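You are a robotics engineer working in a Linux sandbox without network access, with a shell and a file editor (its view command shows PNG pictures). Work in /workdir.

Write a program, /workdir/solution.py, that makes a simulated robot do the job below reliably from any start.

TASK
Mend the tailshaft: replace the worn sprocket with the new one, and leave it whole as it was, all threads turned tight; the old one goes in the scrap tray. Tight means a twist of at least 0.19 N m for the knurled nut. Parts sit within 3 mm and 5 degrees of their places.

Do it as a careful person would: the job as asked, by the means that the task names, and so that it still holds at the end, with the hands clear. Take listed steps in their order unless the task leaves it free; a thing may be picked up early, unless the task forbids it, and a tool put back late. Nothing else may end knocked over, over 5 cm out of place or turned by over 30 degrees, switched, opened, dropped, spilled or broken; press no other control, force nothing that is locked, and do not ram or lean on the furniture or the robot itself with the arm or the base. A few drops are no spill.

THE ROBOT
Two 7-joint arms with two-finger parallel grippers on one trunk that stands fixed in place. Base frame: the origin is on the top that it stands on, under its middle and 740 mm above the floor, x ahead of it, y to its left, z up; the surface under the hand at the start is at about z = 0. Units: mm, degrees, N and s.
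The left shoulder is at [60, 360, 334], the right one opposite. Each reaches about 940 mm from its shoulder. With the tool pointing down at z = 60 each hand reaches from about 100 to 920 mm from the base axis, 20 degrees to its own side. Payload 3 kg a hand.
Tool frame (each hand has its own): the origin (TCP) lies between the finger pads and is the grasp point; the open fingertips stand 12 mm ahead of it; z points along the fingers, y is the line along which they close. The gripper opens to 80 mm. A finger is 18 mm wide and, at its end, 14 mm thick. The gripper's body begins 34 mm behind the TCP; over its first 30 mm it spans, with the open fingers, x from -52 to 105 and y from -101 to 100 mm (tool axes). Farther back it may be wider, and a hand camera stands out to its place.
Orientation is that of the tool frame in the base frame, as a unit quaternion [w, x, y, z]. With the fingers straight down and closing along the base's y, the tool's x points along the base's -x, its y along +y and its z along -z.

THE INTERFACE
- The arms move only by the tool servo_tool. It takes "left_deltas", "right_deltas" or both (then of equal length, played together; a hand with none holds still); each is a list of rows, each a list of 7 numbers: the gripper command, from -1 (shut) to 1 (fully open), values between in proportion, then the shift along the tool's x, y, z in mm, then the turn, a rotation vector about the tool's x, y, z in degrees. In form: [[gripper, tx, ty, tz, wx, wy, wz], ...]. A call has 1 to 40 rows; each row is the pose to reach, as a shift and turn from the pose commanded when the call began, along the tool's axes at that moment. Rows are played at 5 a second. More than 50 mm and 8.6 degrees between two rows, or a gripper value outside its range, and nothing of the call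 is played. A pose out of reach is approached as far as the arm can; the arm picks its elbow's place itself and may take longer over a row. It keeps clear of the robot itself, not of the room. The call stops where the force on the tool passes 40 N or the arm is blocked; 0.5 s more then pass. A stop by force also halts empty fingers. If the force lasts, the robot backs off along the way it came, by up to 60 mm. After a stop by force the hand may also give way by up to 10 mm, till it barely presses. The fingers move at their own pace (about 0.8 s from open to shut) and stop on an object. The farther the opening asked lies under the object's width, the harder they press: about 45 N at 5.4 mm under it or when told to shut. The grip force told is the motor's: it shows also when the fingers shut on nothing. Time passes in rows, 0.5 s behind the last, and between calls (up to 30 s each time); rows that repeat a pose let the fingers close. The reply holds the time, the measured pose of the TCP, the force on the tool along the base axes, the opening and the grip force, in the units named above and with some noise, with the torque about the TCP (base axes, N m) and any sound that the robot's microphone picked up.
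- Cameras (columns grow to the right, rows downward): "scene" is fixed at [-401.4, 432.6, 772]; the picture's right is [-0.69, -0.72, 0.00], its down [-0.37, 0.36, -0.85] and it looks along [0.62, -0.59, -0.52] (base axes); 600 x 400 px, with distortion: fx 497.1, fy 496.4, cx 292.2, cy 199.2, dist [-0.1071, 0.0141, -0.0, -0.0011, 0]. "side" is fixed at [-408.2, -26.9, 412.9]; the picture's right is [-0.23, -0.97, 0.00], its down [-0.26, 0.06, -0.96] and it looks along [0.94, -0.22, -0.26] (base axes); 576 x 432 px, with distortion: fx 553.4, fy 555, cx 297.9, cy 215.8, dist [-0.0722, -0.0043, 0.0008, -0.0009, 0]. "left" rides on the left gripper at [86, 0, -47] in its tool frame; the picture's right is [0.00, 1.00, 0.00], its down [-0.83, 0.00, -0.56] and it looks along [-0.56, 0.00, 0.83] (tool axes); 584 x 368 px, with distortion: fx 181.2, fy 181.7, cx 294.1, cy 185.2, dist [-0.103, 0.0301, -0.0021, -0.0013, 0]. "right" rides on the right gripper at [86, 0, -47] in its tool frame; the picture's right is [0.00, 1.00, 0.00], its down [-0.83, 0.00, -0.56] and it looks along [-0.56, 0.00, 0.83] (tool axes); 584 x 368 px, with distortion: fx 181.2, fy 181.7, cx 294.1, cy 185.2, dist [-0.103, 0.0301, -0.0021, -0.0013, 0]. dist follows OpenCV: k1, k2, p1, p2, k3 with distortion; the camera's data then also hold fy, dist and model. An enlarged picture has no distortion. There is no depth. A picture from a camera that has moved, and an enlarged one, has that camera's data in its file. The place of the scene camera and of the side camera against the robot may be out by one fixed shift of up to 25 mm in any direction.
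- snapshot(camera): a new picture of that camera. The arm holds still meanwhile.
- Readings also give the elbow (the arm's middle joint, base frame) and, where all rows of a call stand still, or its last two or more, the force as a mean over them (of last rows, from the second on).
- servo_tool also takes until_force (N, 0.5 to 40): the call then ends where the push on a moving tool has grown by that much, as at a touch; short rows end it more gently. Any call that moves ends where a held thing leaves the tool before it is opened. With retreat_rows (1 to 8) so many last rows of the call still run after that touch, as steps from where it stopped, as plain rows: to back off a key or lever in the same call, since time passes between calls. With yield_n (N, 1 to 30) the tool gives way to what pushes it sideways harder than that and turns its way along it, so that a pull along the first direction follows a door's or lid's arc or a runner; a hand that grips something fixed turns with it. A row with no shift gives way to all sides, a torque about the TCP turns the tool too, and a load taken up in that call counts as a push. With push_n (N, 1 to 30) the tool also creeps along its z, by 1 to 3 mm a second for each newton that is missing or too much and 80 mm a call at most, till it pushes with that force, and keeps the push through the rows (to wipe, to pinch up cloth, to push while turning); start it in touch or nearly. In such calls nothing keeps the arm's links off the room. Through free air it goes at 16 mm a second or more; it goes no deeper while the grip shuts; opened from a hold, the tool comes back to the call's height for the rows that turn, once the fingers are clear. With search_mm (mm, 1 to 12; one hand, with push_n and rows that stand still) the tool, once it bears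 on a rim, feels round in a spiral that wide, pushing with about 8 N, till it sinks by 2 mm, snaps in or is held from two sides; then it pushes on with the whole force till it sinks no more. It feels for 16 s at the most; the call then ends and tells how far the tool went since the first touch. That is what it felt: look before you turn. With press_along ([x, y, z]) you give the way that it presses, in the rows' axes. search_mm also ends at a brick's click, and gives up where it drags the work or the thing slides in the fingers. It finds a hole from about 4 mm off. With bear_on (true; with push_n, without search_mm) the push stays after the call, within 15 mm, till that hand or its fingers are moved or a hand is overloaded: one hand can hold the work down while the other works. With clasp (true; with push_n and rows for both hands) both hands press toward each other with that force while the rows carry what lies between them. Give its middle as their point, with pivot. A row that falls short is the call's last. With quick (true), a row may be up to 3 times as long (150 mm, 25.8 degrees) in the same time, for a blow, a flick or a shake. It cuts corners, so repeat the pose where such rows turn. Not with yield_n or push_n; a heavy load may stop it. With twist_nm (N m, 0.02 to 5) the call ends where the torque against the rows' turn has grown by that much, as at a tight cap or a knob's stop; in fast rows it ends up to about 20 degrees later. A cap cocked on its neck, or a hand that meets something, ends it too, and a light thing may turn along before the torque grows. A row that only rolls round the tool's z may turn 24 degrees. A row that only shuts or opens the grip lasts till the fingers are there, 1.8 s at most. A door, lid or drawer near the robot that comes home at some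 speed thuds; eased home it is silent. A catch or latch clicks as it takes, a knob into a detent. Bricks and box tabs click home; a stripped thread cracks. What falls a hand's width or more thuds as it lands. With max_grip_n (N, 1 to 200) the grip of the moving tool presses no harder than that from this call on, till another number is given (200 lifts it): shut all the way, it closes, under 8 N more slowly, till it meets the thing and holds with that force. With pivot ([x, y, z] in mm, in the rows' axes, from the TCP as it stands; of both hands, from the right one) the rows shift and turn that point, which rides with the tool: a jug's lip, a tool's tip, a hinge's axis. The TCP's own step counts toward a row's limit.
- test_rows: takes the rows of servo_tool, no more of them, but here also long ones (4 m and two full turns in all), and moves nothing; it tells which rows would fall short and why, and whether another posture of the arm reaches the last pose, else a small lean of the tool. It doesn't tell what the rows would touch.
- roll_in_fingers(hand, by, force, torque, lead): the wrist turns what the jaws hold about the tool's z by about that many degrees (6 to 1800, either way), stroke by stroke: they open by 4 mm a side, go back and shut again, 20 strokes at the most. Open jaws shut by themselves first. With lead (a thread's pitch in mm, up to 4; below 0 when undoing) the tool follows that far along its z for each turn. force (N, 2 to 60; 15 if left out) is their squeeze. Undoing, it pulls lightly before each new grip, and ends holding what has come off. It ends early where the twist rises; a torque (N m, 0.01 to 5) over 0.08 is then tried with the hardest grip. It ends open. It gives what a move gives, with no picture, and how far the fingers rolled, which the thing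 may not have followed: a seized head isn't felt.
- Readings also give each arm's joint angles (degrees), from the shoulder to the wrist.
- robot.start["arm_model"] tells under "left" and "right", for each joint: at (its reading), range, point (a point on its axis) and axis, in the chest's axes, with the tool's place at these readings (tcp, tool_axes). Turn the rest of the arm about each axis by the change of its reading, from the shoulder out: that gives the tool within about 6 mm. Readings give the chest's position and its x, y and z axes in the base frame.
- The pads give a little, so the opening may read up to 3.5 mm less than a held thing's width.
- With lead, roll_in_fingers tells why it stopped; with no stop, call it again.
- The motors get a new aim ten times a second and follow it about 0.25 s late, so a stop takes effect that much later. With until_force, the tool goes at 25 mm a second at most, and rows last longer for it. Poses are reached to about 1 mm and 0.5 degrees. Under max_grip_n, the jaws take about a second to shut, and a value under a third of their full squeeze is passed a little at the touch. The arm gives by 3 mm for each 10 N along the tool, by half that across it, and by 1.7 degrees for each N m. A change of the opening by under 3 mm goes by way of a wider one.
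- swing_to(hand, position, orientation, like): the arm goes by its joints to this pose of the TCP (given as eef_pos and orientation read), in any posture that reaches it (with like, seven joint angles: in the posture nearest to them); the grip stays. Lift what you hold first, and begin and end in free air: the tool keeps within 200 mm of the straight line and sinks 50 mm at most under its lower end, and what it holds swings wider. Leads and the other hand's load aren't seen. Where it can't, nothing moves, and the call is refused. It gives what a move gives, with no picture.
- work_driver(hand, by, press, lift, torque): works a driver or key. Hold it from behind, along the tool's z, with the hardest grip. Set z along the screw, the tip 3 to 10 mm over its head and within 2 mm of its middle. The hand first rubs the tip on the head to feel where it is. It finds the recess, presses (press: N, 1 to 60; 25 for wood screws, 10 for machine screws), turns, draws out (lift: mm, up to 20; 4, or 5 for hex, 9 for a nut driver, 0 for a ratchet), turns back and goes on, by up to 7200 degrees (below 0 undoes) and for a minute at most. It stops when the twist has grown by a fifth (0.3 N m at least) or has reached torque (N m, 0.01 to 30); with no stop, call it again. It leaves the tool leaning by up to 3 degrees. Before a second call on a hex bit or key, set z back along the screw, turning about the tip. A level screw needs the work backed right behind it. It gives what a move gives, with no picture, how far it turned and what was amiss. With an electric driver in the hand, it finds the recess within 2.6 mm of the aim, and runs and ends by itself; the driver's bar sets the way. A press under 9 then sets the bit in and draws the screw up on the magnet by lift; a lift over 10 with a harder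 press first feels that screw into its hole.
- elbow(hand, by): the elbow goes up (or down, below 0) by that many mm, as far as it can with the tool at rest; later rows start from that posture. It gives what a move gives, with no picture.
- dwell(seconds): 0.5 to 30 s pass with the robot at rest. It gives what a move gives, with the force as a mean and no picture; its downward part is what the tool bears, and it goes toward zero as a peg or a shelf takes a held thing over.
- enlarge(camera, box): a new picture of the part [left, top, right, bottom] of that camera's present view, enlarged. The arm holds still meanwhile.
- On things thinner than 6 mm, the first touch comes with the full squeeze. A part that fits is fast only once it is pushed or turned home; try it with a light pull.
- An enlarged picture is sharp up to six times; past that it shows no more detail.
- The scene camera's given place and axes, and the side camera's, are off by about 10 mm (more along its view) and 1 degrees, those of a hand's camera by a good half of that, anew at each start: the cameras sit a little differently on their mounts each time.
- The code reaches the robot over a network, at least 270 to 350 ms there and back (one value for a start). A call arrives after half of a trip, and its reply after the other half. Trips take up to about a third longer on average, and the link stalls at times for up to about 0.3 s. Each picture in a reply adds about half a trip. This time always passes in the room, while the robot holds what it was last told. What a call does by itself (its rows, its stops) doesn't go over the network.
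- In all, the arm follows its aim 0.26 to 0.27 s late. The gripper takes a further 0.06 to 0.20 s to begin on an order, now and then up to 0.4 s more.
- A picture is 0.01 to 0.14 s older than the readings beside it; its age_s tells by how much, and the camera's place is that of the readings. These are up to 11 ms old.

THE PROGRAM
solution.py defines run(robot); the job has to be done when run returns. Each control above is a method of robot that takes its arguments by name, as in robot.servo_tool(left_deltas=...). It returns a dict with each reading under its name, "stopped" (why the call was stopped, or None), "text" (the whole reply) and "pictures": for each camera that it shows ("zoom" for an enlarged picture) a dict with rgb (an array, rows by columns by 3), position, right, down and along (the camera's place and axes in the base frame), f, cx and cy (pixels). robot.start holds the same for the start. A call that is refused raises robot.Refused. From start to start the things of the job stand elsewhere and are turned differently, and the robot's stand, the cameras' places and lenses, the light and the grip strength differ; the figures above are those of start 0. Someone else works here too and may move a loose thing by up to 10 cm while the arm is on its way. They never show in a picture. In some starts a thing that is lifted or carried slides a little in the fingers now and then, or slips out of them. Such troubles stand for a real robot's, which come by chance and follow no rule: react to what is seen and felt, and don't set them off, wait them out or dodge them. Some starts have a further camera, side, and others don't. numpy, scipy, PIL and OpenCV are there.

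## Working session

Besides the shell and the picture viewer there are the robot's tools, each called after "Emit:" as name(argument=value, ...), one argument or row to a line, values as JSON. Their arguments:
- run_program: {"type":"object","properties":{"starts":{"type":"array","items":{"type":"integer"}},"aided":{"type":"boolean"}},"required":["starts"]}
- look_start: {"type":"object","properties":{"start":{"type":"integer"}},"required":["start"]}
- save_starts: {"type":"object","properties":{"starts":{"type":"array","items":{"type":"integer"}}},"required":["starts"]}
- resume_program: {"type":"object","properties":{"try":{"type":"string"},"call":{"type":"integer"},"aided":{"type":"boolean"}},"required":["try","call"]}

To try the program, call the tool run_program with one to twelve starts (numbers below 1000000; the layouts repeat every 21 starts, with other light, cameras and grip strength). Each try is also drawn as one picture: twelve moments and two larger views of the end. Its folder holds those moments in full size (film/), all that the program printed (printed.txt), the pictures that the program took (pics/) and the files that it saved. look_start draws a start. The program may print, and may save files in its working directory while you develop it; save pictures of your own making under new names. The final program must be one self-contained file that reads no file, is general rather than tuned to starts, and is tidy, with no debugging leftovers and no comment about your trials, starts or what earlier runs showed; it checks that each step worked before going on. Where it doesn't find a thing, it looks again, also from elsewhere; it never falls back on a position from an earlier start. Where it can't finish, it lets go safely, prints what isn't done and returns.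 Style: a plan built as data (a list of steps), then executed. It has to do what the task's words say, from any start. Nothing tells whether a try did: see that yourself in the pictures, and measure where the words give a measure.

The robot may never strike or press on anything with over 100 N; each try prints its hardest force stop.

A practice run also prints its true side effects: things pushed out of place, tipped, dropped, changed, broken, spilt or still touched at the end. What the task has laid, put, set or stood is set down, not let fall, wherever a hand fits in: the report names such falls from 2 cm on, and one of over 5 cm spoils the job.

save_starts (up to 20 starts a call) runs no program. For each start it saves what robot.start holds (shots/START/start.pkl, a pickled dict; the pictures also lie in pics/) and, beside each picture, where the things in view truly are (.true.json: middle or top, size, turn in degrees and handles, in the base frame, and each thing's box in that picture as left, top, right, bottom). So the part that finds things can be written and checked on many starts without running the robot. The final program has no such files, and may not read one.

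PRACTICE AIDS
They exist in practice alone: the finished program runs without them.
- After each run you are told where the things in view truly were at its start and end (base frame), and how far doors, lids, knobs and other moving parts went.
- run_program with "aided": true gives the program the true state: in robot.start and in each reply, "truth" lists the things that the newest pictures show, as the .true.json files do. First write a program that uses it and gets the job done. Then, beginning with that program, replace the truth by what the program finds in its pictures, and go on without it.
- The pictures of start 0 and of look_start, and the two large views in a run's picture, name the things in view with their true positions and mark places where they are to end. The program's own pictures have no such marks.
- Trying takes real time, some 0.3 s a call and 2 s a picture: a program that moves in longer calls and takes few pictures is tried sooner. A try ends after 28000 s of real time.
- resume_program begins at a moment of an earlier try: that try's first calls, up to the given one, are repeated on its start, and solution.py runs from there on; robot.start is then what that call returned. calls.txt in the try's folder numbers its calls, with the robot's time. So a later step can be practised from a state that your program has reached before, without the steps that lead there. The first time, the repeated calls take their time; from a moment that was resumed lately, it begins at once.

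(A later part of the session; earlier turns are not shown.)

```bash
cd /workdir; cat src/80_job.py
```

```text
# ---------------------------------------------------------------- the job

GRIP, TWIST = 30.0, 0.3
NUT_GRASP = grasps_of(NUT)[0]
NUT_TCP = -grip_offset(NUT_GRASP)[2]  # how far the TCP is over the nut's underside
NUT_OPENING = 48.0
MOST_SLIDE = 11.0  # how far a part may have sunk in the fingers and still be held


class Mender(Worker):
    """Carries out the steps of the plan."""

    def __init__(self, robot):
        super().__init__(robot)
        self.main = None  # the hand that works at the shaft
        self.tray_stayed = False

    def get_ready(self):
        """Choose the hand for the shaft, put the other away, and measure the shaft closely."""
        room, shaft = self.room, self.room.places[SHAFT][:2]
        for hand in HANDS:
            work = [[*shaft, 200], [*shaft, 450], [*(shaft + BASE[other(hand)][:2]) / 2, 550],
                    [*room.places[TRAY][:2], 300], [*room.places[NEW][:2], 300]]
            self.planner.choose_rest(hand, np.array(work))
        rolls = [self.planner.roll(hand, [*shaft, PARTS[NUT].seat + NUT_TCP], 30)[0] for hand in HANDS]
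        if not any(rolls):
            raise Trouble("neither hand has room to turn the nut")
        self.main = min(filter(None, rolls), key=lambda stance: stance.cost).hand
        shaft = self.calibrate(self.main, NUT)[:2]
        for tilt, z in ((34, 260), (45, 230), (20, 300), (0, 280)):
            if self.look_from(self.main, poses_at([shaft], z, range(0, 360, 30), tilt)):
                seen = self.sight(self.main, SHAFT, np.array([*shaft, 0, 0]), 3, 90)
                if seen:
                    room.lost.add(NEW)  # it was only seen from afar
                    return room.set_shaft(shaft, seen[1][3])
        raise Trouble("no picture shows how the shaft's foot is turned")

    def rise_from(self, place):
        if self.room.at_shaft(place):
            return SHAFT_TOP + 16 - place[2]
        return 50.0 if self.room.in_tray(place) else 40.0

    def stances_at(self, hand, name, grasp, place, period):
        """Stances in which the hand has a part at a place, in steps of period from the place's yaw."""
        room, at_shaft = self.room, self.room.at_shaft(place)
        if at_shaft and (not grasp.fits_shaft or name == NUT and hand != self.main):
            return []
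        poses = holding_poses(place, place[3] + np.arange(0, 360, period), grasp.tilt, grip_offset(grasp))
        return self.planner.stances(hand, poses, self.rise_from(place), tool_balls(opening_for(grasp)),
                                    [name] + room.stack() * at_shaft)

    def nut_stance(self, height):
        """The stance for turning the nut, and half the angle of a stroke."""
        position = [*self.room.places[SHAFT][:2], height + NUT_TCP]
        return self.planner.roll(self.main, position, SHAFT_TOP + 16 - height)

    def no_room(self, purpose):
        """A trouble to raise; the next try may take refused stances again, and go nearer to the light leaflet."""
        self.planner.refused.clear()
        self.room.leaflet_margin = max(self.room.leaflet_margin - 6, -3)
        return Trouble(f"there is no room to {purpose}")

    def hand_cost(self, hand):
        return 0 if hand == self.main else 20

    def next_holds(self, name):
        """A few holds by which a part could go on from the bench to where it belongs."""
        holds = (Hold(name, hand, grasp, 0.0) for hand in (self.main, other(self.main)) for grasp in grasps_of(name))
        return list(islice((hold for hold in holds if self.delivery(hold, TRAY if name == WORN else SHAFT)), 3))

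    def onward_cost(self, holds, place):
        """How hard it would be to take a part from a place by one of these holds, however it is turned."""
        cost = 150
        for name, hand, grasp, _ in holds:
            stances = self.stances_at(hand, name, grasp, place, 15) if cost > 25 else []
            if len(stances) > 2:
                cost = min(cost, 0.7 * stances[2].cost + self.hand_cost(hand))
        return cost

    def delivery(self, hold, goal):
        """The best stance in which to let go of a held part at its goal, and its place then; or None."""
        room, (name, hand, grasp, turn), period = self.room, hold, 15
        if goal == SHAFT:
            places = [(room.places[SHAFT] + [0, 0, THREAD_START if name == NUT else PARTS[name].seat, -turn], 0)]
            period = 90 if PARTS[name].square else period
        elif goal == TRAY:
            spots = from_local(patch((0, 20, -20), [0], TRAY_FLOOR), room.places[TRAY][[0, 1, 3]])
            places, period = [(np.append(spot, 0), 1.5 * rank) for rank, spot in enumerate(spots)], 5
        else:
            places = islice(room.free_spots(name, hand), 60)
        best, next_holds = None, self.next_holds(name) if goal == BENCH else None
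        for place, handicap in places:
            if best and best[0].cost < 14 + handicap:
                break
            stances = self.stances_at(hand, name, grasp, place, period)
            if stances:
                cost = stances[0].cost + handicap + (self.onward_cost(next_holds, place) if next_holds else 0)
                if best is None or cost < best[0].cost:
                    best = stances[0]._replace(cost=cost), np.append(place[:3], stances[0].pose[3] + turn)
        return best

    def best_grasp(self, name, goal, detour):
        """How to take a part: the hold, the stance, and whether that hold gets it to its goal."""
        place, lie, ways = self.room.places[name], self.room.lies[name], []
        for hand in (self.main, other(self.main)):
            for rank, grasp in enumerate(grasps_of(name, lie)):
                handicap = self.hand_cost(hand) + 2 * rank + 300 * bool(grasp.beyond)
                if ways and (lie != UPRIGHT or min(way[0] for way in ways) < 25 + handicap):
                    break
                keyed = goal == SHAFT and grasp.fits_shaft and PARTS[name].square
                for stance in self.stances_at(hand, name, grasp, place, grasp.period)[:4 if keyed else 1]:
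                    hold = Hold(name, hand, grasp, place[3] - stance.pose[3])
                    onward = None if grasp.landing else self.delivery(hold, goal)
                    cost = handicap + stance.cost + (onward[0].cost if onward else detour)
                    ways.append((cost, hold, stance, bool(onward)))
        if not ways:
            self.room.lost.add(name)
            raise self.no_room(f"take the {name}")
        return min(ways, key=lambda way: way[0])[1:]

    def slide(self, hand, z, force, gentle=0.0):
        """Go straight up or down to a height, stopping at a touch; gives how far short the hand ended."""
        self.arms.send(hand, *self.arms.upright_line(hand, z, 10, gentle), until_force=force)
        self.check_hold()
        return abs(self.arms.pose(hand)[2] - z)

    def lower(self, stance, force):
        """Lower the held part till it touches; gives how far over the stance's height that was."""
        self.slide(stance.hand, stance.pose[2] - 3, force, gentle=10)
        return self.arms.pose(stance.hand)[2] - stance.pose[2]

    def grip(self, hold, force=GRIP, way_there=()):
        """Go through the poses on the way there with the jaws open, and shut them on the part."""
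        hand = hold.hand
        poses = [*way_there] or [self.arms.aimed(hand)]
        self.arms.play(hand, np.array(poses + poses[-1:]), [self.arms.opening[hand]] * len(poses) + [0],
                       max_grip_n=force)
        width = self.arms.width(hand)
        if not -5 < width - hold.grasp.width < 3:
            raise Trouble(f"the jaws closed to {width:.0f} mm on the {hold.name}")
        self.hold = hold

    def lift(self, stance):
        hand, top = stance.hand, stance.pose[2] + stance.rise
        for _ in range(3):
            if self.slide(hand, top, 15) < 5:
                del self.room.places[self.hold.name]
                return
            self.arms.stay(hand, 4, yield_n=1.5)
        raise Trouble(f"the {self.hold.name} does not lift off")

    def let_go(self, stance, place):
        hold, self.hold = self.hold, None
        self.room.places[hold.name] = place
        self.arms.set_jaws(hold.hand, opening_for(hold.grasp))
        self.slide(hold.hand, stance.pose[2] + stance.rise, 10)

    def calibrate_on_a_part(self, hand):
        """Calibrate a hand's camera on the loose part that it can best get round."""
        room = self.room

        def views_of(name):
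            poses = poses_at([room.places[name][:2]], 75, range(0, 360, 20), 0)
            return len(self.planner.stances(hand, poses, 0, self.balls(hand))) - 20 * (name in room.lost)

        loose = [name for name in PARTS if not room.on_shaft(name) and room.lies[name] == UPRIGHT]
        name = max(loose or [NUT], key=views_of)
        room.lost.add(name)
        room.places[name] = self.calibrate(hand, name)
        room.lost.discard(name)

    def pick(self, hold, stance):
        """Take a part up; False if the plan for it has to be made anew."""
        room, arms, (name, hand, grasp, _), pose = self.room, self.arms, hold, stance.pose
        if hand not in self.mounts:
            self.calibrate_on_a_part(hand)
            return False
        if not self.approach(stance):
            return False
        arms.set_jaws(hand, opening_for(grasp))
        if not room.on_shaft(name) and room.lies[name] != ON_EDGE:
            last, lie = room.places[name], room.lies[name]
            if not self.accept(name, self.best_fit(hand, name, last, 12)):
                return False
            found = room.places[name]
            turned_by = wrap(found[3] - last[3], 90)
            if np.hypot(*(found - last)[:2]) > 3 or abs(turned_by) > 4 or room.lies[name] != lie:
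                return False
            pose = holding_poses(found, pose[3] + turned_by, grasp.tilt, grip_offset(grasp))[0]
        line = [raised(pose, stance.rise - down) for down in np.linspace(0, stance.rise, 2 + int(stance.rise // 10))]
        arms.play(hand, np.array(line), until_force=5)
        if arms.pose(hand)[2] - pose[2] > 2.5:
            self.planner.refused.append(stance)
            raise Trouble(f"the hand met something on its way down to the {name}")
        self.grip(hold)
        self.lift(stance)
        self.hold = hold._replace(grasp=grasp.landing or grasp)
        return True

    def set_down(self, goal):
        """Lay the held part on the bench or in the tray; it stays held if the place turns out not to do."""
        room, hold = self.room, self.hold
        stance, place = self.delivery(hold, goal) or (None, None)
        if stance is None:
            raise self.no_room(f"lay the {hold.name} down")
        if not self.approach(stance) or goal == TRAY and not self.tray_is_there():
            return
        if self.lower(stance, 3) > 7 + 10 * len(room.taken):
            room.taken.append(place[:2])
            self.slide(hold.hand, stance.pose[2] + stance.rise, 10)
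            return
        room.taken.clear()
        self.let_go(stance, place)
        if goal == TRAY or room.lies[hold.name] != UPRIGHT:
            self.confirm(hold.name)

    def tray_is_there(self):
        """Whether the tray shows under the held part, or did just now from farther off; else it is sought."""
        last, just_seen, self.tray_stayed = self.room.places[TRAY], self.tray_stayed, False
        if just_seen or likeness([self.wide(self.hand)], paint_of(TRAY), last[None, [0, 1, 3]])[0] > LIKELY[TRAY]:
            return True
        self.search(TRAY)
        self.tray_stayed = np.hypot(*(self.room.places[TRAY] - last)[:2]) < 15
        return False

    def confirm(self, name):
        """Look whether a part that was just let go lies where it should."""
        if self.room.on_shaft(name):
            self.find_on_shaft(self.hand, name)
        else:
            self.accept(name, self.best_fit(self.hand, name, self.room.places[name], 14))

    def feel_in(self, hand, reach=4):
        """Feel round for the way on, and push the held part in as far as it goes."""
        self.arms.stay(hand, 2, push_n=8, search_mm=reach, press_along=(-UP @ self.arms.aim[hand][1]).tolist())
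        self.check_hold()

    def wriggle(self, hand):
        """Turn the held part to and fro under a light push, to bring its square onto the shaft's."""
        pose, offset = self.arms.aimed(hand), grip_offset(self.hold.grasp)
        middle = pose[:3] + from_local(offset[None], (0, 0, pose[3]))[0]
        poses = holding_poses(middle, pose[3] + 7 * np.sin(np.linspace(0, 2 * np.pi, 25)), pose[4], offset)
        self.arms.play(hand, poses, push_n=4, press_along=(-UP @ tool_axes(pose)).tolist(), twist_nm=0.3)
        self.check_hold()

    def slide_on(self):
        """Put the held part over the shaft and down to its seat."""
        hold, hand = self.hold, self.hold.hand
        stance, place = self.delivery(hold, SHAFT) or (None, None)
        if stance is None:
            raise self.no_room(f"fit the {hold.name}")
        if not self.approach(stance):
            return
        over, caught = self.lower(stance, 4), np.clip(snag_of(hold.name) - place[2] - 2, 4.5, MOST_SLIDE)
        for count, reach in enumerate((4, 7, 4)):
            if over < (caught if count else 2):
                break
            if count == 2 and PARTS[hold.name].square:
                self.wriggle(hand)
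            self.feel_in(hand, reach)
            over = self.lower(stance, 4)
        if over > MOST_SLIDE:
            raise Trouble(f"the {hold.name} does not go down the shaft")
        self.let_go(stance, place)
        if abs(over) > 2:
            self.confirm(hold.name)

    def rolling(self, stance, angle, z=None):
        """Poses that bring the upright hand to the height z and roll it to an angle from the stance's."""
        pose = self.arms.aimed(stance.hand)
        start = wrap(pose[3] - stance.pose[3])
        angles = np.linspace(start, angle, 1 + int(np.ceil(abs(angle - start) / 23.9)))
        rolls = [[*stance.pose[:2], pose[2] if z is None else z, stance.pose[3] + a, 0] for a in angles]
        return np.vstack([pose, rolls])

    def stroke(self, stance, half, way, z, force, **options):
        """Grip the nut at the height z and turn it one stroke, clockwise if way is 1; it stays gripped."""
        self.hold, self.arms.opening[stance.hand] = None, NUT_OPENING
        self.grip(Hold(NUT, stance.hand, NUT_GRASP, 0.0), force, self.rolling(stance, way * half, z))
        return self.arms.play(stance.hand, self.rolling(stance, -way * half)[1:], **options)

    def nut_is_free(self, hand):
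        z = self.arms.aimed(hand)[2]
        free = self.slide(hand, z + 4, 4) < 1.2
        if not free:
            self.slide(hand, z, 20)
        return free

    def go_to_nut(self, height):
        for _ in range(6):
            stance, half = self.nut_stance(height)
            if stance is None:
                break
            if self.approach(stance):
                return stance, half
        raise self.no_room("turn the nut")

    def reach_nut(self, height):
        stance, half = self.go_to_nut(height)
        self.arms.set_jaws(stance.hand, NUT_OPENING)
        if self.slide(stance.hand, stance.pose[2], 5) > 2.5:
            raise Trouble("the hand met something on its way down to the nut")
        return stance, half

    def unscrew(self):
        """Run the nut up its thread and lift it off."""
        height = min(self.room.places[NUT][2], THREAD_START)
        stance, half = self.reach_nut(height)
        travel = PITCH * half / 180
        for count in range(int(2 * (THREAD_START - PARTS[NUT].seat) / travel)):
            self.stroke(stance, half, -1, min(height + travel / 2, THREAD_START) + NUT_TCP, 45 if count < 2 else GRIP)
            height = self.room.places[NUT][2] = min(height + travel, THREAD_START)
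            if height > THREAD_START - 0.5 and self.nut_is_free(stance.hand):
                return self.lift(stance)
        raise Trouble("the nut does not come off its thread")

    def start_nut(self):
        """Put the held nut on the shaft and turn it till its thread holds."""
        stance, half = self.go_to_nut(THREAD_START)
        hand = stance.hand
        for _ in range(3):
            self.arms.play(hand, self.rolling(stance, half))
            if self.lower(stance, 3) > 2:
                self.feel_in(hand)
            self.arms.play(hand, self.rolling(stance, -half), push_n=4)
            self.check_hold()
            height = self.arms.pose(hand)[2] - NUT_TCP
            if not self.nut_is_free(hand):
                return self.let_go(stance, self.room.places[SHAFT] + [0, 0, min(height, THREAD_START - 0.3), 0])
            self.slide(hand, stance.pose[2] + 10, 10)
        raise Trouble("the nut's thread does not take")

    def tighten(self):
        """Run the nut down, turn it tight, and see that it is on its seat."""
        self.bring(NUT, SHAFT)
        place, seat = self.room.places[NUT], PARTS[NUT].seat
        stance, half = self.reach_nut(place[2])
        hand, travel, twisted = stance.hand, PITCH * half / 180, None
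        while place[2] - travel > seat + 0.2 and not twisted:
            twisted = self.stroke(stance, half, 1, place[2] - travel / 2 + NUT_TCP, 12, twist_nm=0.12)
            place[2] -= travel
        self.hold, angle = None, min(2 * half, 150)
        for _ in range(int((place[2] - seat + 3 * PITCH) / travel)):
            self.arms.opening[hand] = NUT_OPENING
            self.arms.play(hand, self.rolling(stance, half, place[2] + NUT_TCP))
            if "twist" in (self.arms.twist(hand, angle, TWIST) or ""):
                break
            place[2] = max(place[2] - PITCH * angle / 360, seat)
        else:
            raise Trouble("the nut turns on and does not get tight")
        self.slide(hand, stance.pose[2] + stance.rise, 10)
        self.search(NUT)
        if self.room.places[NUT][2] > seat + 1:
            self.bring(NUT, BENCH)
            raise Trouble("the nut got tight above its seat")

    def is_at(self, name, goal):
        room = self.room
        if name in room.lost or name not in room.places:
            return False
        place = room.places[name]
        if goal == SHAFT:
            return room.at_shaft(place) and place[2] < (THREAD_START if name == NUT else PARTS[name].seat + 1)
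        if goal == TRAY:
            return room.in_tray(place)
        return room.lies[name] == UPRIGHT and not room.in_tray(place) and not room.at_shaft(place)

    def recover(self):
        """After a trouble: get the hand clear, with its part if that is loose, and doubt what lay near."""
        room, arms, hand = self.room, self.arms, self.hand
        here = arms.pose(hand)
        if self.hold and self.hold.name in room.places:
            room.lost.add(self.hold.name)
            self.hold = None
        if not self.hold:
            arms.set_jaws(hand, arms.width(hand) + 16 if arms.width(hand) > 15 else 50)
        near = [name for name, place in room.places.items() if np.hypot(*(place[:2] - here[:2])) < 30]
        top = SHAFT_TOP + 60 if SHAFT in near else 90
        if here[2] < top:
            self.slide(hand, top, 20)
        room.lost.update(name for name in near if name in PARTS and not room.on_shaft(name))

    def bring(self, name, goal):
        """Get a part to its goal, by way of the bench where one hold won't do."""
        room, detour, target = self.room, 45, BENCH
        for _ in range(24):
            if self.hold and target != SHAFT:
                self.set_down(target)
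            elif self.hold:
                self.start_nut() if name == NUT else self.slide_on()
            elif name in room.lost:
                self.search(name)
            elif self.is_at(name, goal):
                return
            elif name == NUT and room.on_shaft(NUT):
                self.unscrew()
            else:
                hold, stance, direct = self.best_grasp(name, goal, detour)
                if self.pick(hold, stance):
                    target, detour = (goal, detour) if direct else (BENCH, 2 * detour)
        raise Trouble(f"the {name} did not get there")

    def make_sure(self, name, goal):
        """Look whether a part is still at its goal, and bring it back if it is not."""
        if not self.hold:
            self.search(name)
        self.bring(name, goal)

    def carry_out(self, step):
        """Do a step, and again after a mishap."""
        self.room.leaflet_margin = LEAFLET_MARGIN
        for tries_left in reversed(range(step.tries)):
            try:
                return step.action(self, *step.arguments)
            except Trouble as trouble:
                if not tries_left or isinstance(trouble, Lost):
                    raise
                print(f"Trying again, as {trouble}.")
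                with suppress(Trouble):
                    self.recover()

    def stand_clear(self):
        """Lay down what is still held, and take both hands away from the work."""
        if self.hold or self.main:
            with suppress(Trouble):
                if self.hold:
                    self.recover()
                for _ in range(5):
                    if self.hold:
                        self.set_down(BENCH)
        for hand in (self.hand, other(self.hand)):
            with suppress(Trouble):
                self.retire(hand)


Step = namedtuple("Step", "text action arguments tries")
OVER_SPROCKET = (NUT, COLLAR, BEARING, SLEEVE, DISC)
PLAN = [
    Step("find the things", Mender.survey, (), 2),
    Step("measure the shaft", Mender.get_ready, (), 2),
    *(Step(f"take the {name} off", Mender.bring, (name, BENCH), 7) for name in OVER_SPROCKET),
    Step(f"lay the {WORN} in the {TRAY}", Mender.bring, (WORN, TRAY), 7),
    *(Step(f"put the {name} on", Mender.bring, (name, SHAFT), 7) for name in (NEW, *reversed(OVER_SPROCKET))),
    Step(f"tighten the {NUT}", Mender.tighten, (), 4),
    Step(f"see that the {WORN} still lies in the {TRAY}", Mender.make_sure, (WORN, TRAY), 3),
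]


def run(robot):
    mender = Mender(robot)
    for index, step in enumerate(PLAN):
        try:
            mender.carry_out(step)
        except Trouble as trouble:
            print(f"Stopped, as {trouble}. Not done: " + "; ".join(left.text for left in PLAN[index:]) + ".")
            break
    else:
        print("The tailshaft is mended.")
    mender.stand_clear()
```

```bash
cd /workdir; cat src/20_arm.py src/30_room.py; cat dev/log.py; cat dev/pv.py
```

```text
# ---------------------------------------------------------------- the arms

BASE = {"left": np.array([60.0, 360.0, 1.0]), "right": np.array([60.0, -360.0, 1.0])}
SIGN = {"left": np.array([-1.0, 1, -1, 1, -1, 1, -1]), "right": np.ones(7)}
Q_MIN = np.array([-164.0, -99, -164, 6, -164, -33, -209])
Q_MAX = np.array([164.0, 99, 164, 174, 164, 179, 119])
# With all joints at zero an arm stands straight up; its joints turn about z and y in turn.
JOINT_POINT = np.array([[0, 0, 333], [0, 0, 333], [0, 0, 333], [82.5, 0, 649],
                        [0, 0, 1033], [0, 0, 1033], [-88, 0, 1033]])
JOINT_AXIS = np.array([[0.0, j % 2, 1 - j % 2] for j in range(7)])
TCP_AT_ZERO = np.array([-88.0, 0.0, 1240.0])
# Balls that cover the right arm in that posture: link, x, y, z, radius. The left arm is its mirror image.
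# The last five are the hand, roughly.
ARM_BALLS = np.array([
    [0, 0, 0, 170, 62], [0, 0, -20, 245, 60], [0, 0, -72, 333, 58], [0, 0, -25, 333, 58],
    [1, 0, 72, 333, 58], [1, 0, 25, 333, 58], [1, 0, 20, 425, 60], [1, 0, 0, 500, 58],
    [2, 10, 0, 565, 58], [2, 82, 58, 649, 55], [2, 55, 30, 620, 55],
    [3, 82, -58, 649, 55], [3, 40, -25, 690, 55], [3, 0, 0, 745, 56],
    [4, 0, 0, 805, 56], [4, 0, 45, 855, 45], [4, 0, 78, 905, 33], [4, 0, 90, 960, 33],
    [4, 0, 82, 1033, 49], [4, 0, 35, 1033, 49],
    [5, 0, 0, 1033, 50], [5, -45, 0, 1025, 48], [5, -88, 0, 995, 48], [5, -88, 0, 1045, 48],
    [6, -88, 0, 1100, 46], [6, -88, 65, 1118, 26], [6, -88, -65, 1118, 26],
    [6, -88, 0, 1180, 42], [6, -88, 66, 1180, 40], [6, -88, -66, 1180, 40], [6, -88, 0, 1230, 35],
    [6, 4, 0, 1185, 22]], float)
BALL_LINK = ARM_BALLS[:, 0].astype(int)
ARM_RADII = ARM_BALLS[:, 4]
INNER, OUTER, FREE_LINKS = slice(0, 9), slice(18, None), slice(8, -5)
# Balls over the gripper's body, its block and its camera, in the tool frame: x, y, z, radius.
HAND_BALLS = np.array(
    [[x, y, -42, 9] for x in (-12, 12) for y in np.linspace(-93, 93, 9)]
    + [[0, y, -75, 25] for y in np.linspace(-78, 78, 5)]
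    + [[-46, y, z, 9] for y in (-10, 10) for z in (-40, -66)]
    + [[92, 0, -55, 21], [65, 0, -76, 9], [42, 0, -88, 9]], float)
CAMERA_AT = np.array([86.0, 0, -47])


def finger_balls(width):
    return np.array([[0, s * (width / 2 + y), z, r] for s in (-1, 1)
                     for y, z, r in ((6, 3, 9), (10, -12, 9), (18, -27, 10))], float)


def tool_axes(pose):
    """Rotation matrices (..., 3, 3) of poses (..., 5)."""
    pose = np.asarray(pose, float)
    a, t = np.radians(pose[..., 3]), np.radians(pose[..., 4])
    ca, sa, ct, st = np.cos(a), np.sin(a), np.cos(t), np.sin(t)
    rows = [[ct * ca, sa, st * ca], [ct * sa, -ca, st * sa], [st, 0 * st, -ct]]
    return np.stack([np.stack(r, -1) for r in rows], -2)


def pose_from(position, axes):
    azimuth = np.degrees(np.arctan2(axes[0, 1], -axes[1, 1]))
    return np.array([*position, azimuth, np.degrees(np.arctan2(axes[2, 0], -axes[2, 2]))])


def turned(frame, joint, angle):
    """frame (..., 3, 3) turned by angle (radians) about that joint's own axis."""
    i, j = (2, 0) if joint % 2 else (0, 1)
    c, s = np.cos(angle)[..., None], np.sin(angle)[..., None]
    out = frame.copy()
    out[..., i] = c * frame[..., i] + s * frame[..., j]
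    out[..., j] = c * frame[..., j] - s * frame[..., i]
    return out


def link_frames(hand, q):
    """Axes (..., 7, 3, 3) and joint points (..., 7, 3) of the links for joint angles (..., 7)."""
    q = np.radians(np.asarray(q) * SIGN[hand])
    frame = np.broadcast_to(np.eye(3), q.shape[:-1] + (3, 3))
    point, last, frames, points = BASE[hand], np.zeros(3), [], []
    for j in range(7):
        point = point + frame @ (JOINT_POINT[j] - last)
        frame, last = turned(frame, j, q[..., j]), JOINT_POINT[j]
        frames.append(frame)
        points.append(point)
    return np.stack(frames, -3), np.stack(points, -2)


def tool_place(frames, points):
    axes = frames[..., 6, :, :]
    return points[..., 6, :] + axes @ (TCP_AT_ZERO - JOINT_POINT[6]), axes


def arm_centres(hand, q):
    frames, points = link_frames(hand, q)
    offsets = (ARM_BALLS[:, 1:4] - JOINT_POINT[BALL_LINK]) * [1, SIGN[hand][0], 1]
    return points[..., BALL_LINK, :] + np.einsum("...kab,kb->...ka", frames[..., BALL_LINK, :, :], offsets)


def tool_centres(position, axes, balls):
    return position[..., None, :] + balls[:, :3] @ np.swapaxes(axes, -1, -2)


def follow(hand, q, positions, goals):
    """Joint angles (n, m, 7) along tool places (n, m), by least joint motion as the robot does it.

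    NaN from where a path cannot be followed.
    """
    path, lost = [], np.zeros(len(q), bool)
    for k in range(positions.shape[1]):
        for _ in range(3):
            frames, points = link_frames(hand, q)
            position, axes = tool_place(frames, points)
            twist = 0.5 * np.cross(axes, goals[:, k], axis=1).sum(2)
            error = np.concatenate([(positions[:, k] - position) / 1000, twist], 1)
            spin = np.einsum("njab,jb->nja", frames, JOINT_AXIS) * SIGN[hand][:, None]
            columns = np.concatenate([np.cross(spin, position[:, None] - points) / 1000, spin], 2)
            gram = np.swapaxes(columns, 1, 2) @ columns + 2e-5 * np.eye(6)
            step = np.degrees(columns @ np.linalg.solve(gram, error[..., None]))[..., 0]
            q = q + step * np.minimum(1, 15 / (np.abs(step).max(1, keepdims=True) + 1e-9))
        lost |= np.abs(step).max(1) > 1
        path.append(np.where(lost[:, None], np.nan, q))
    return np.stack(path, 1)


def joint_room(q):
    """Degrees left to the nearest joint limit; NaN counts as none."""
    return np.nan_to_num(np.minimum(q - Q_MIN, Q_MAX - q).min(-1), nan=-99.0)


def postures(hand, poses):
    """All postures (n, m, 7) that reach poses (n, 5), over the last joint's range; NaN where none."""
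    upper, fore = np.hypot(82.5, 316), np.hypot(82.5, 384)
    q7 = np.radians(np.arange(Q_MIN[6] + 6, Q_MAX[6] - 5, 3.0)) * SIGN[hand][6] + np.zeros((len(poses), 1))
    frame6 = turned(np.broadcast_to(tool_axes(poses)[:, None], q7.shape + (3, 3)), 6, -q7)
    reach = poses[:, None, :3] - frame6 @ (TCP_AT_ZERO - JOINT_POINT[5]) - BASE[hand] - JOINT_POINT[0]
    span = np.linalg.norm(reach, axis=-1)
    u, found = reach / span[..., None], []
    with np.errstate(invalid="ignore", divide="ignore"):
        q4 = (np.arctan2(82.5, 316) + np.arctan2(82.5, 384)
              + np.arccos((span ** 2 - upper ** 2 - fore ** 2) / (2 * upper * fore)))
        lean = q4 - np.arctan2(82.5 - 82.5 * np.cos(q4) + 384 * np.sin(q4),
                               316 + 82.5 * np.sin(q4) + 384 * np.cos(q4))
        along = (u * frame6[..., 1]).sum(-1)
        across = frame6[..., 1] - along[..., None] * u
        size = np.linalg.norm(across, axis=-1)
        across, c = across / size[..., None], -along / (np.tan(lean) * size)
        for swivel in (1, -1):
            e = c[..., None] * across + swivel * np.sqrt(1 - c * c)[..., None] * np.cross(u, across)
            forearm, hinge = np.cos(lean)[..., None] * u + np.sin(lean)[..., None] * e, np.cross(u, e)
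            frame4 = np.stack([np.cross(hinge, forearm), hinge, forearm], -1)
            frame3, m = turned(frame4, 3, -q4), np.swapaxes(frame4, -1, -2) @ frame6
            q5, q6 = np.arctan2(-m[..., 0, 1], m[..., 1, 1]), np.arctan2(-m[..., 2, 0], m[..., 2, 2])
            for s in (1, -1):
                found.append(np.stack([np.arctan2(s * frame3[..., 1, 2], s * frame3[..., 0, 2]),
                                       s * np.arccos(np.clip(frame3[..., 2, 2], -1, 1)),
                                       np.arctan2(s * frame3[..., 2, 1], -s * frame3[..., 2, 0]),
                                       q4, q5, q6, q7], -1))
    return np.degrees(np.concatenate(found, 1)) * SIGN[hand]


# ---------------------------------------------------------------- the room

CELL = 5.0
GRID = np.stack(np.meshgrid(np.arange(-700, 1100, CELL), np.arange(-1100, 1100, CELL), indexing="ij"), -1)
LEAFLET_MARGIN = 9.0
TALL = 280.0  # taken as the height of whatever hides a large piece of the bench
# Upright solids: x, y, yaw, half length, half width, rounding, top.
ARM_FEET = np.array([[18, 360, 0, 64, 45, 50, 40], [18, -360, 0, 64, 45, 50, 40],
                     [22, 360, 0, 38, 14, 68, 145], [22, -360, 0, 38, 14, 68, 145]], float)
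TRUNK = np.vstack([[0, 0, 0, 0, 0, 51, 44], [0, 0, 0, 27, 27, 8, 110], ARM_FEET])
MAST_PLATE, MAST_PLATE_HEIGHTS = np.array([[-19.0, 0, 0, 90, 21, 5, 110]]), (86.0, 110.0)  # it overhangs
POLE_FOOT, POLE_AXIS, POLE_RADIUS = np.array([27.0, 0, 0]), np.array([-0.196, 0, 0.9806]), 24.0
MAST_BALLS = np.array([[*(POLE_FOOT + POLE_AXIS * s), 32] for s in range(110, 900, 25)] + [[0, 0, 25, 58]]
                      + [[x, 0, 100, 35] for x in range(-110, 61, 28)])


def cells_at(z):
    return np.dstack([GRID, np.full(GRID.shape[:2], z)])


def on_grid(field, points):
    cells = (points[..., :2] - GRID[0, 0]) / CELL
    flat = ndimage.map_coordinates(field, cells.reshape(-1, 2).T, order=1, mode="nearest")
    return flat.reshape(points.shape[:-1])


def distance_from(mask):
    """Signed distance (mm) of each cell from the cells of a mask."""
    outer, inner = (cv2.distanceTransform(m.astype(np.uint8), cv2.DIST_L2, 5) for m in (~mask, mask))
    return CELL * np.clip(np.where(mask, 0.5 - inner, outer - 0.5), -400, 400)


def hull_of(points):
    """The mask of the cells within the convex hull of the points."""
    mask = np.zeros(GRID.shape[:2], np.uint8)
    if len(points):
        cells = np.round((points - GRID[0, 0]) / CELL).astype(np.int32)[:, ::-1]
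        cv2.fillConvexPoly(mask, cv2.convexHull(cells), 1)
    return mask > 0


def beyond(first, second):
    """Signed distance from a corner, given the signed distances from its two sides."""
    return np.hypot(np.maximum(first, 0), np.maximum(second, 0)) + np.minimum(np.maximum(first, second), 0)


def beside_solids(points, solids):
    """Level distances (..., m) of points from upright solids."""
    c, s = heading(solids[:, 2]).T
    dx, dy = points[..., 0:1] - solids[:, 0], points[..., 1:2] - solids[:, 1]
    along, across = np.abs(c * dx + s * dy) - solids[:, 3], np.abs(c * dy - s * dx) - solids[:, 4]
    return beyond(along, across) - solids[:, 5]


def from_solids(points, solids):
    return beyond(beside_solids(points, solids), points[..., 2:3] - solids[:, 6]).min(-1)


def from_pole(points):
    offset = points - POLE_FOOT
    return np.linalg.norm(offset - (offset @ POLE_AXIS)[..., None] * POLE_AXIS, axis=-1) - POLE_RADIUS


def from_mast_plate(points):
    low, high = MAST_PLATE_HEIGHTS
    return beyond(beside_solids(points, MAST_PLATE)[..., 0], np.maximum(low - points[..., 2], points[..., 2] - high))


def from_leaflet(points, place):
    """Distance from the leaflet, a tent of card that stands at place = (x, y, yaw)."""
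    x, y = to_local(points, place)
    slopes = []
    for foot, ridge in zip(LEAFLET_SECTION, LEAFLET_SECTION[1:]):
        dy, dz = (ridge - foot) / np.linalg.norm(ridge - foot)
        slopes.append(dy * (points[..., 2] - foot[1]) - dz * (y - foot[0]))
    return beyond(np.abs(x) - LEAFLET_HALF, np.maximum.reduce(slopes + [points[..., 2] - LEAFLET_SECTION[1, 1]]))


def between_balls(centres, radii, others, other_radii):
    """The least gap (...) between two sets of balls."""
    square = ((centres ** 2).sum(-1)[..., None] + (others ** 2).sum(-1)[..., None, :]
              - 2 * centres @ np.swapaxes(others, -1, -2))
    return (np.sqrt(np.maximum(square, 0)) - radii[:, None] - other_radii).min((-1, -2))


class Room:
    """What is known of the surroundings. Gaps are in mm beyond the margins that must be kept."""

    def __init__(self, joints):
        self.places = {}  # name -> (x, y, z of the underside, yaw)
        self.lies = dict.fromkeys(PARTS, UPRIGHT)
        self.lost = set()  # things that may not be at those places
        self.taken = []  # spots on the bench where something was felt
        self.leaflet, self.leaflet_margin = None, LEAFLET_MARGIN
        self.seen_low = np.zeros(GRID.shape[:2], bool)
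        ring = heading(np.arange(0, 360, 30))
        self.indoors = [BASE[hand][:2] + 250 * ring for hand in HANDS]
        for hand in HANDS:
            centres = arm_centres(hand, joints[hand])
            self.indoors.append((centres[:, None, :2] + ARM_RADII[:, None, None] * ring).reshape(-1, 2))
        self.under_robot = beside_solids(GRID, np.vstack([TRUNK, MAST_PLATE])).min(-1)
        self.add_view(self.seen_low)

    def add_view(self, low):
        """Take in the cells that a picture shows to hold nothing tall."""
        self.seen_low = self.seen_low | low
        hidden = ~self.seen_low & (self.under_robot > 30)
        if self.leaflet is not None:
            x, y = to_local(GRID, self.leaflet)
            hidden &= (np.abs(x) > LEAFLET_HALF + 30) | (y < LEAFLET_SECTION[0, 0] - 30) | (y > LEAFLET_SECTION[1, 0])
        core = distance_from(hidden) < -55
        self.from_tall = distance_from(hidden & (distance_from(core) < 85))
        patches, _ = ndimage.label(distance_from(self.seen_low) < -10)
        bench = GRID[(patches > 0) & (np.bincount(patches.ravel())[patches] > (120 / CELL) ** 2)]
        self.off_bench = distance_from(hull_of(bench))
        self.from_walls = distance_from(~hull_of(np.vstack(self.indoors + [bench])))

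    def vacant(self, name):
        """The cells of the bench that no other known thing takes up."""
        free = beside_solids(GRID, self.solids([name])).min(-1) > 5
        if self.leaflet is not None:
            free &= from_leaflet(cells_at(0), self.leaflet) > -LEAFLET_MARGIN
        return free & (self.off_bench < 0)

    def set_shaft(self, middle, yaw):
        """Note where the shaft stands, whole and with the worn sprocket on it."""
        self.places[SHAFT] = np.array([*middle, 0, yaw])
        self.places.update({name: np.array([*middle, PARTS[name].seat, yaw]) for name in PARTS if name != NEW})

    def solids_of(self, name):
        x, y, z, yaw = self.places[name]
        if name == SHAFT:
            return [[x, y, 0, 0, 0, 9, SHAFT_TOP], [x, y, 0, 0, 0, 30, 38],
                    [x, y, yaw, 50, 38, 0, 12], [x, y, yaw, 76, 14, 0, 14]]
        if name == TRAY:
            a, b = TRAY_HALF
            sides = from_local([[a - 4, 0, 0], [4 - a, 0, 0], [0, b - 4, 0], [0, 4 - b, 0]], (x, y, yaw))
            return [[*side[:2], yaw, *half, 4, TRAY_RIM]
                    for side, half in zip(sides, [(0, b - 4)] * 2 + [(a - 4, 0)] * 2)]
        part = PARTS[name]
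        return [[x, y, 0, 0, 0, part.radius, z + (2 * part.radius if self.lies[name] == ON_EDGE else part.height)]]

    def solids(self, skip=()):
        return np.vstack([TRUNK] + [self.solids_of(name) for name in self.places if name not in skip])

    def at_shaft(self, place):
        return SHAFT in self.places and bool(np.hypot(*(place - self.places[SHAFT])[:2]) < 8)

    def on_shaft(self, name):
        return name in self.places and self.at_shaft(self.places[name])

    def in_tray(self, place):
        return bool((np.abs(to_local(place, self.places[TRAY][[0, 1, 3]])) < TRAY_HALF).all())

    def stack(self):
        """The shaft and the parts on it."""
        return [name for name in self.places if self.on_shaft(name)]

    def stack_balls(self):
        """Balls over the shaft and the parts on it."""
        stem = [[*self.places[SHAFT][:2], z, 12] for z in np.arange(SHAFT_TOP, 30, -10)]
        return stem + [[*self.places[name][:3] + PARTS[name].height / 2 * UP, PARTS[name].radius + 3]
                       for name in PARTS if self.on_shaft(name)]

    def ball_gap(self, centres, radii, solids):
        tall = beyond(on_grid(self.from_tall, centres), centres[..., 2] - TALL) - 8
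        nearest = np.minimum.reduce([tall, on_grid(self.from_walls, centres), from_pole(centres) - 4,
                                     from_mast_plate(centres) - 3, from_solids(centres, solids) - 3,
                                     from_solids(centres, ARM_FEET) - 26])
        if self.leaflet is not None:
            nearest = np.minimum(nearest, from_leaflet(centres, self.leaflet) - self.leaflet_margin)
        return (nearest - radii).min(-1)

    def tool_gap(self, position, axes, balls, skip=()):
        return self.ball_gap(tool_centres(position, axes, balls), balls[:, 3], self.solids(skip))

    def arm_gap(self, hand, q, other_joints):
        """The gap round an arm's links: to the room, to the other arm and to itself."""
        centres = arm_centres(hand, q)
        links, radii = centres[..., FREE_LINKS, :], ARM_RADII[FREE_LINKS] + 12
        solids = self.solids()
        others = arm_centres(other(hand), other_joints)
        return np.minimum.reduce([
            self.ball_gap(links, radii, solids[solids[:, 6] > 45]),
            (links[..., 2] - radii).min(-1) - 35,
            (from_pole(centres) - ARM_RADII).min(-1) - 25,
            between_balls(centres, ARM_RADII, others, ARM_RADII) - 30,
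            between_balls(centres[..., OUTER, :], ARM_RADII[OUTER],
                          centres[..., INNER, :], ARM_RADII[INNER]) - 25])

    def whole_gap(self, hand, q, balls, other_joints):
        position, axes = tool_place(*link_frames(hand, q))
        over_bench = (tool_centres(position, axes, balls)[..., 2] - balls[:, 3]).min(-1) - 12
        return np.minimum.reduce([self.arm_gap(hand, q, other_joints), over_bench,
                                  self.tool_gap(position, axes, balls)])

    def free_spots(self, name, hand):
        """Places on the bare bench and in a hand's reach for a part, each with a cost, the handiest first.

        A part should still be within reach if it is moved a little, so places near the robot's body cost much.
        """
        radius, spots = PARTS[name].radius, GRID[::4, ::4].reshape(-1, 2)
        spots = spots[np.abs(np.hypot(*(spots - BASE[hand][:2]).T) - 480) < 290]
        solids = np.vstack([self.solids([name]), MAST_PLATE, [*self.places[TRAY][[0, 1, 3]], *TRAY_HALF, 0, TRAY_RIM]]
                           + [[*spot, 0, 0, 0, 50, TRAY_RIM] for spot in self.taken])
        beside = beside_solids(spots, solids) - radius
        high = np.minimum(beside[:, solids[:, 6] > 45].min(1), on_grid(self.from_tall, spots) - radius)
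        bare = np.minimum(beside.min(1), on_grid(distance_from(~self.seen_low), spots) - radius + 15)
        cost = (np.hypot(*(spots - self.places[SHAFT][:2]).T) + 2 * np.maximum(0, 130 - high)
                + 3 * np.maximum(0, 50 - bare) + 6 * np.maximum(0, 160 - on_grid(self.under_robot, spots))
                + 3 * np.maximum(0, on_grid(self.off_bench, spots) + 150))
        if name != NEW and NEW in self.places and not self.on_shaft(NEW):
            cost += np.maximum(0, 150 - np.hypot(*(spots - self.places[NEW][:2]).T))
        chosen = []
        for i in np.argsort(cost):
            if bare[i] > 25 and all(np.hypot(*(spots[i] - spots[j])) > 55 for j in chosen):
                chosen.append(i)
                yield np.array([*spots[i], 0.0, 0.0]), 0.12 * (cost[i] - cost[chosen[0]])


# ======== development logging (not part of the solution)
import pickle, time, traceback
np.set_printoptions(precision=1,suppress=True,linewidth=200)
LOG=open('log.txt','w'); PICS=[]; STATE=dict(t=0,truth=None,cpu=time.process_time())
def say(*a): print(f"{STATE['t']:6.1f}",*a,file=LOG,flush=True)
def f1(x): return '['+' '.join(f'{v:.1f}' for v in np.ravel(x))+']'
_call=Arms.call
def _logged_call(self,method,**k):
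    cpu=time.process_time()-STATE['cpu']
    try: r=_call(self,method,**k)
    except Refusal as e:
        say("  REFUSED",method,str(e)[:260],f1(k.get("like",[]))); raise
    finally: STATE['cpu']=time.process_time()
    STATE['t']=r.get('t',STATE['t']); STATE['n']=STATE.get('n',0)+1
    if r.get('truth'): STATE['truth']=r['truth']
    h=k.get('hand') or k.get('camera') or ('left' if 'left_deltas' in k else 'right' if 'right_deltas' in k else STATE.get('h','left')); STATE['h']=h
    opts={a:(b if not isinstance(b,list) else len(b)) for a,b in k.items() if a not in('hand','camera','position','orientation','like','press_along','box')}
    extra=''
    if method=='test_rows': extra=' '.join(l for l in r['text'].split('\n') if 'short' in l)[:150]
    elif method in('snapshot','enlarge'):
        p=r['pictures'].get('zoom') or r['pictures'][h]; PICS.append(dict(hand=h,pic=p,t=STATE['t'],truth=r.get('truth'),tool=self.place(h),width=self.width(h),joints={x:self.joints(x) for x in HANDS},matches=[])); extra=f'pic {len(PICS)-1}'
    else:
        extra=f"{f1(self.pose(h))} w {self.width(h):.1f} F {f1(r[h+'_wrist_force'])}"
        if method=='swing_to': extra+=f' q {self.joints(h).round().astype(int).tolist()}'+(' WANTED '+f1(k['like']) if np.abs(self.joints(h)-k['like']).max()>6 else '')
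        if method=='roll_in_fingers': extra+=f" rolled {r.get('fingers rolled')} q7 {self.joints(h)[6]:.0f}"
        odd=[l for l in r['text'].split('\n') if any(w in l for w in('sound','heard','out of reach','microphone'))]
        if odd: extra+=' !! '+' '.join(odd)[:160]
    say(f"  #{STATE['n']}",method,h[0],' '.join(f'{a.replace("left_","").replace("right_","")}={b}' for a,b in opts.items()),extra,('STOP '+r['stopped'][:170].replace('the force on the tool changed by as much as was asked; the commanded pose now lies on the row\'s line, as far along as the tool got','touch')) if r.get('stopped') else '',f'cpu {cpu:.1f}' if cpu>0.5 else '')
    return r
Arms.call=_logged_call
def true_of(name):
    name=NUT if name==SHAFT else name
    t=[x for x in (STATE['truth'] or []) if x['name']==name and 'centre' in x and not(name==DISC and abs(x['centre'][2]-32)<1 and x['centre'][2]>20)]
    return f"true {t[0]['centre']} yaw {t[0]['yaw']} tilt {t[0].get('tilt')}" if t else ''
_outline=outline_of
def outline_of(name):
    STATE['name']=name; return _outline(name)
_match=View.match
def _logged_match(self,outline,place,*a,**k):
    p,q=_match(self,outline,place,*a,**k); n=STATE['name']
    if not STATE.get('quiet'): say('    match',n,'from',f1(place),'->',f1(p),f'q {q:.2f}',true_of(n))
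    if PICS: PICS[-1]['matches'].append((n,place.copy(),p.copy(),q,a)); PICS[-1]['screens']=self.screens; PICS[-1]['campos']=self.position; PICS[-1]['camaxes']=self.axes
    return p,q
View.match=_logged_match
_sightings=sightings
def sightings(views,name,*a):
    r=_sightings(views,name,*a); say('    sightings',name,len(views),'views',[f'{f1(p)} {s:.2f}' for p,s in r[:3]],true_of(name)); return r
_fit_mount=fit_mount
def fit_mount(*a):
    r=_fit_mount(*a); say('    mount',np.round(r[0],2).tolist(),np.round(r[1],2).tolist(),f'miss {r[2]:.2f}'); return r
def _wrap(cls,name,show):
    f=getattr(cls,name)
    def g(self,*a,**k):
        say(name,show(self,*a,**k))
        try: return f(self,*a,**k)
        except Trouble as e: say('TROUBLE in',name,':',e); raise
    setattr(cls,name,g); return g
_wrap(Mender,'pick',lambda s,h,st:f'{h.name} {h.hand} tilt {h.grasp.tilt} w {h.grasp.width} pose {f1(st.pose)} cost {st.cost:.0f}')
_wrap(Worker,'approach',lambda s,st:f'{st.hand} {f1(st.pose)} rise {st.rise:.0f} cost {st.cost:.0f}')
_best_fit=Worker.best_fit
def _logged_fit(self,hand,name,*a):
    STATE['quiet']=True
    try: r=_best_fit(self,hand,name,*a)
    finally: STATE['quiet']=False
    say('    match',name,'from',f1(a[0]),'->',f1(r.place),f'q {r.quality:.2f}',true_of(name),r.lie); return r
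Worker.best_fit=_logged_fit
for _n in('set_down','search','confirm','slide_on','unscrew','start_nut','recover','feel_in','wriggle','calibrate'): _wrap(Mender,_n,lambda s,*a:str(a))
_run=run
def run(robot):
    global PLAN
    def step(text,action):
        def g(m,*a):
            STATE['m']=m; say('=====',text); return action(m,*a)
        return g
    PLAN=[x._replace(action=step(x.text,x.action)) for x in (CUT(PLAN) if 'CUT' in globals() else PLAN)]
    try: _run(robot)
    except Exception: say(traceback.format_exc()); print(traceback.format_exc()[-600:])
    finally:
        m=STATE.get('m'); say('end',m and {k:f1(v) for k,v in m.room.places.items()},m and m.room.leaflet)
        for p in PICS: p['pic']=dict(p['pic'],rgb=cv2.imencode('.jpg',p['pic']['rgb'],[1,97])[1]) if globals().get('JPG') else p['pic']
        pickle.dump(dict(pics=PICS,low=m and m.room.seen_low,mounts=m and m.mounts,places=m and m.room.places,leaflet=m and m.room.leaflet,start={h:robot.start['pictures'][h] for h in HANDS},start_joints={h:robot.start[h+'_joint angles'] for h in HANDS}),open('log.pkl','wb'))
_best_grasp=Mender.best_grasp; FORCED=set()
def _forced_grasp(self,name,goal,detour):
    global grasps_of
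    sign=globals().get('FORCE_OFF')
    if not sign or name in FORCED or self.room.on_shaft(name): return _best_grasp(self,name,goal,detour)
    keep=grasps_of; sign=1 if int(abs(self.room.places[SHAFT][1]))%2 == list(PARTS).index(name)%2 else -1
    grasps_of=lambda n,lie=UPRIGHT:[g for g in keep(n,lie) if g.beyond*sign>0]
    try: return _best_grasp(self,name,goal,detour)
    except Trouble: FORCED.add(name); raise
    finally: grasps_of=keep
Mender.best_grasp=_forced_grasp
_grip=Mender.grip
def _noted_grip(self,hold,*a,**k):
    if hold.grasp.beyond: FORCED.add(hold.name); say('OFFCENTRE',hold.name,hold.grasp)
    return _grip(self,hold,*a,**k)
Mender.grip=_noted_grip
# usage: python3 dev/pv.py log.pkl cols width i j k ...   -> viz/a.png with the matched outlines
import sys,pickle
exec(open('/workdir/built.py').read())
np.set_printoptions(precision=1,suppress=True,linewidth=160)
def load(f):
    L=pickle.load(open(f,'rb'))
    for e in L['pics']:
        if e['pic']['rgb'].ndim<3: e['pic']['rgb']=cv2.imdecode(e['pic']['rgb'],1)
    return L
def view_of(e):
    v=View(e['pic'],np.zeros(6),e.get('screens',MAST_BALLS))
    if 'campos' in e: v.position,v.axes=e['campos'],e['camaxes']
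    return v
def tile(e,i,w,marks=True,gamma=0.7):
    im=(255*(e['pic']['rgb'][...,::-1]/255.)**gamma).astype('u1').copy(); v=view_of(e)
    if e['matches'] and marks:
        n,p0,p,q,a=max(e['matches'],key=lambda m:m[3]); P=placed(outline_of(n)[:,:3],p)
        for u,s in zip(v.pixels(P),v.sees(P)): cv2.circle(im,tuple(np.clip(u,-9,9999).round().astype(int).tolist()),2,(0,255,0) if s else (0,0,255),-1)
        cv2.putText(im,f'{n} {q:.2f}',(60,25),0,.8,(0,255,255),2)
    cv2.putText(im,str(i),(5,25),0,.8,(0,255,255),2)
    return cv2.resize(im,(w,int(w*368/584)),interpolation=cv2.INTER_AREA)
def montage(T,cols,out='/workdir/viz/a.png'):
    T=T+[0*T[0]]*(-len(T)%cols); cv2.imwrite(out,np.vstack([np.hstack(T[i:i+cols]) for i in range(0,len(T),cols)]))
if __name__=='__main__' and len(sys.argv)>4:
    L=load(sys.argv[1]); montage([tile(L['pics'][int(i)],i,int(sys.argv[3])) for i in sys.argv[4:]],int(sys.argv[2]))
```

```bash
cd /workdir; python3 dev/pv.py data/k/030_start62.pkl 2 700 13 14 15 16; cat dev/t12.py
```

```text
# offline: best_fit on all logged close-ups of loose parts
import sys,glob,time; B=sys.argv[1:]; sys.argv=sys.argv[:1]
exec(open('/workdir/dev/t11.py').read())
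import collections; R=collections.defaultdict(list)
for f in B:
    L=load(f); m=None
    for i,e in enumerate(L['pics']):
        if not e['matches']: continue
        n,p0,p,q,a=e['matches'][0]
        if n not in PARTS or p0[2]>10 or a[0] not in (12,14) or not e['truth']: continue
        t=[x for x in e['truth'] if x['name']==n and 'centre' in x and not(n==DISC and abs(x['centre'][2]-32)<1)]
        if not t: continue
        t=t[0]; m=m or worker(L,e); at(m,e); m.close_up=lambda *a:view_of(e); t0=time.time(); fit=m.best_fit(e['hand'],n,p0,a[0]); d=np.hypot(*(fit.place[:2]-t['centre'][:2]))
        R[n].append(time.time()-t0)
        if fit.quality>FAINT_MATCH and (fit.lie!=UPRIGHT or d>12 or t.get('tilt',0)>5): print(f[-15:-4],i,n,fit.lie,f'q {fit.quality:.2f} d {d:.1f} true tilt',t.get('tilt'),'dist',int(np.linalg.norm(view_of(e).position-p0[:3])),flush=True)
print({n:(len(v),round(np.mean(v),2),round(max(v),1)) for n,v in R.items()})
```

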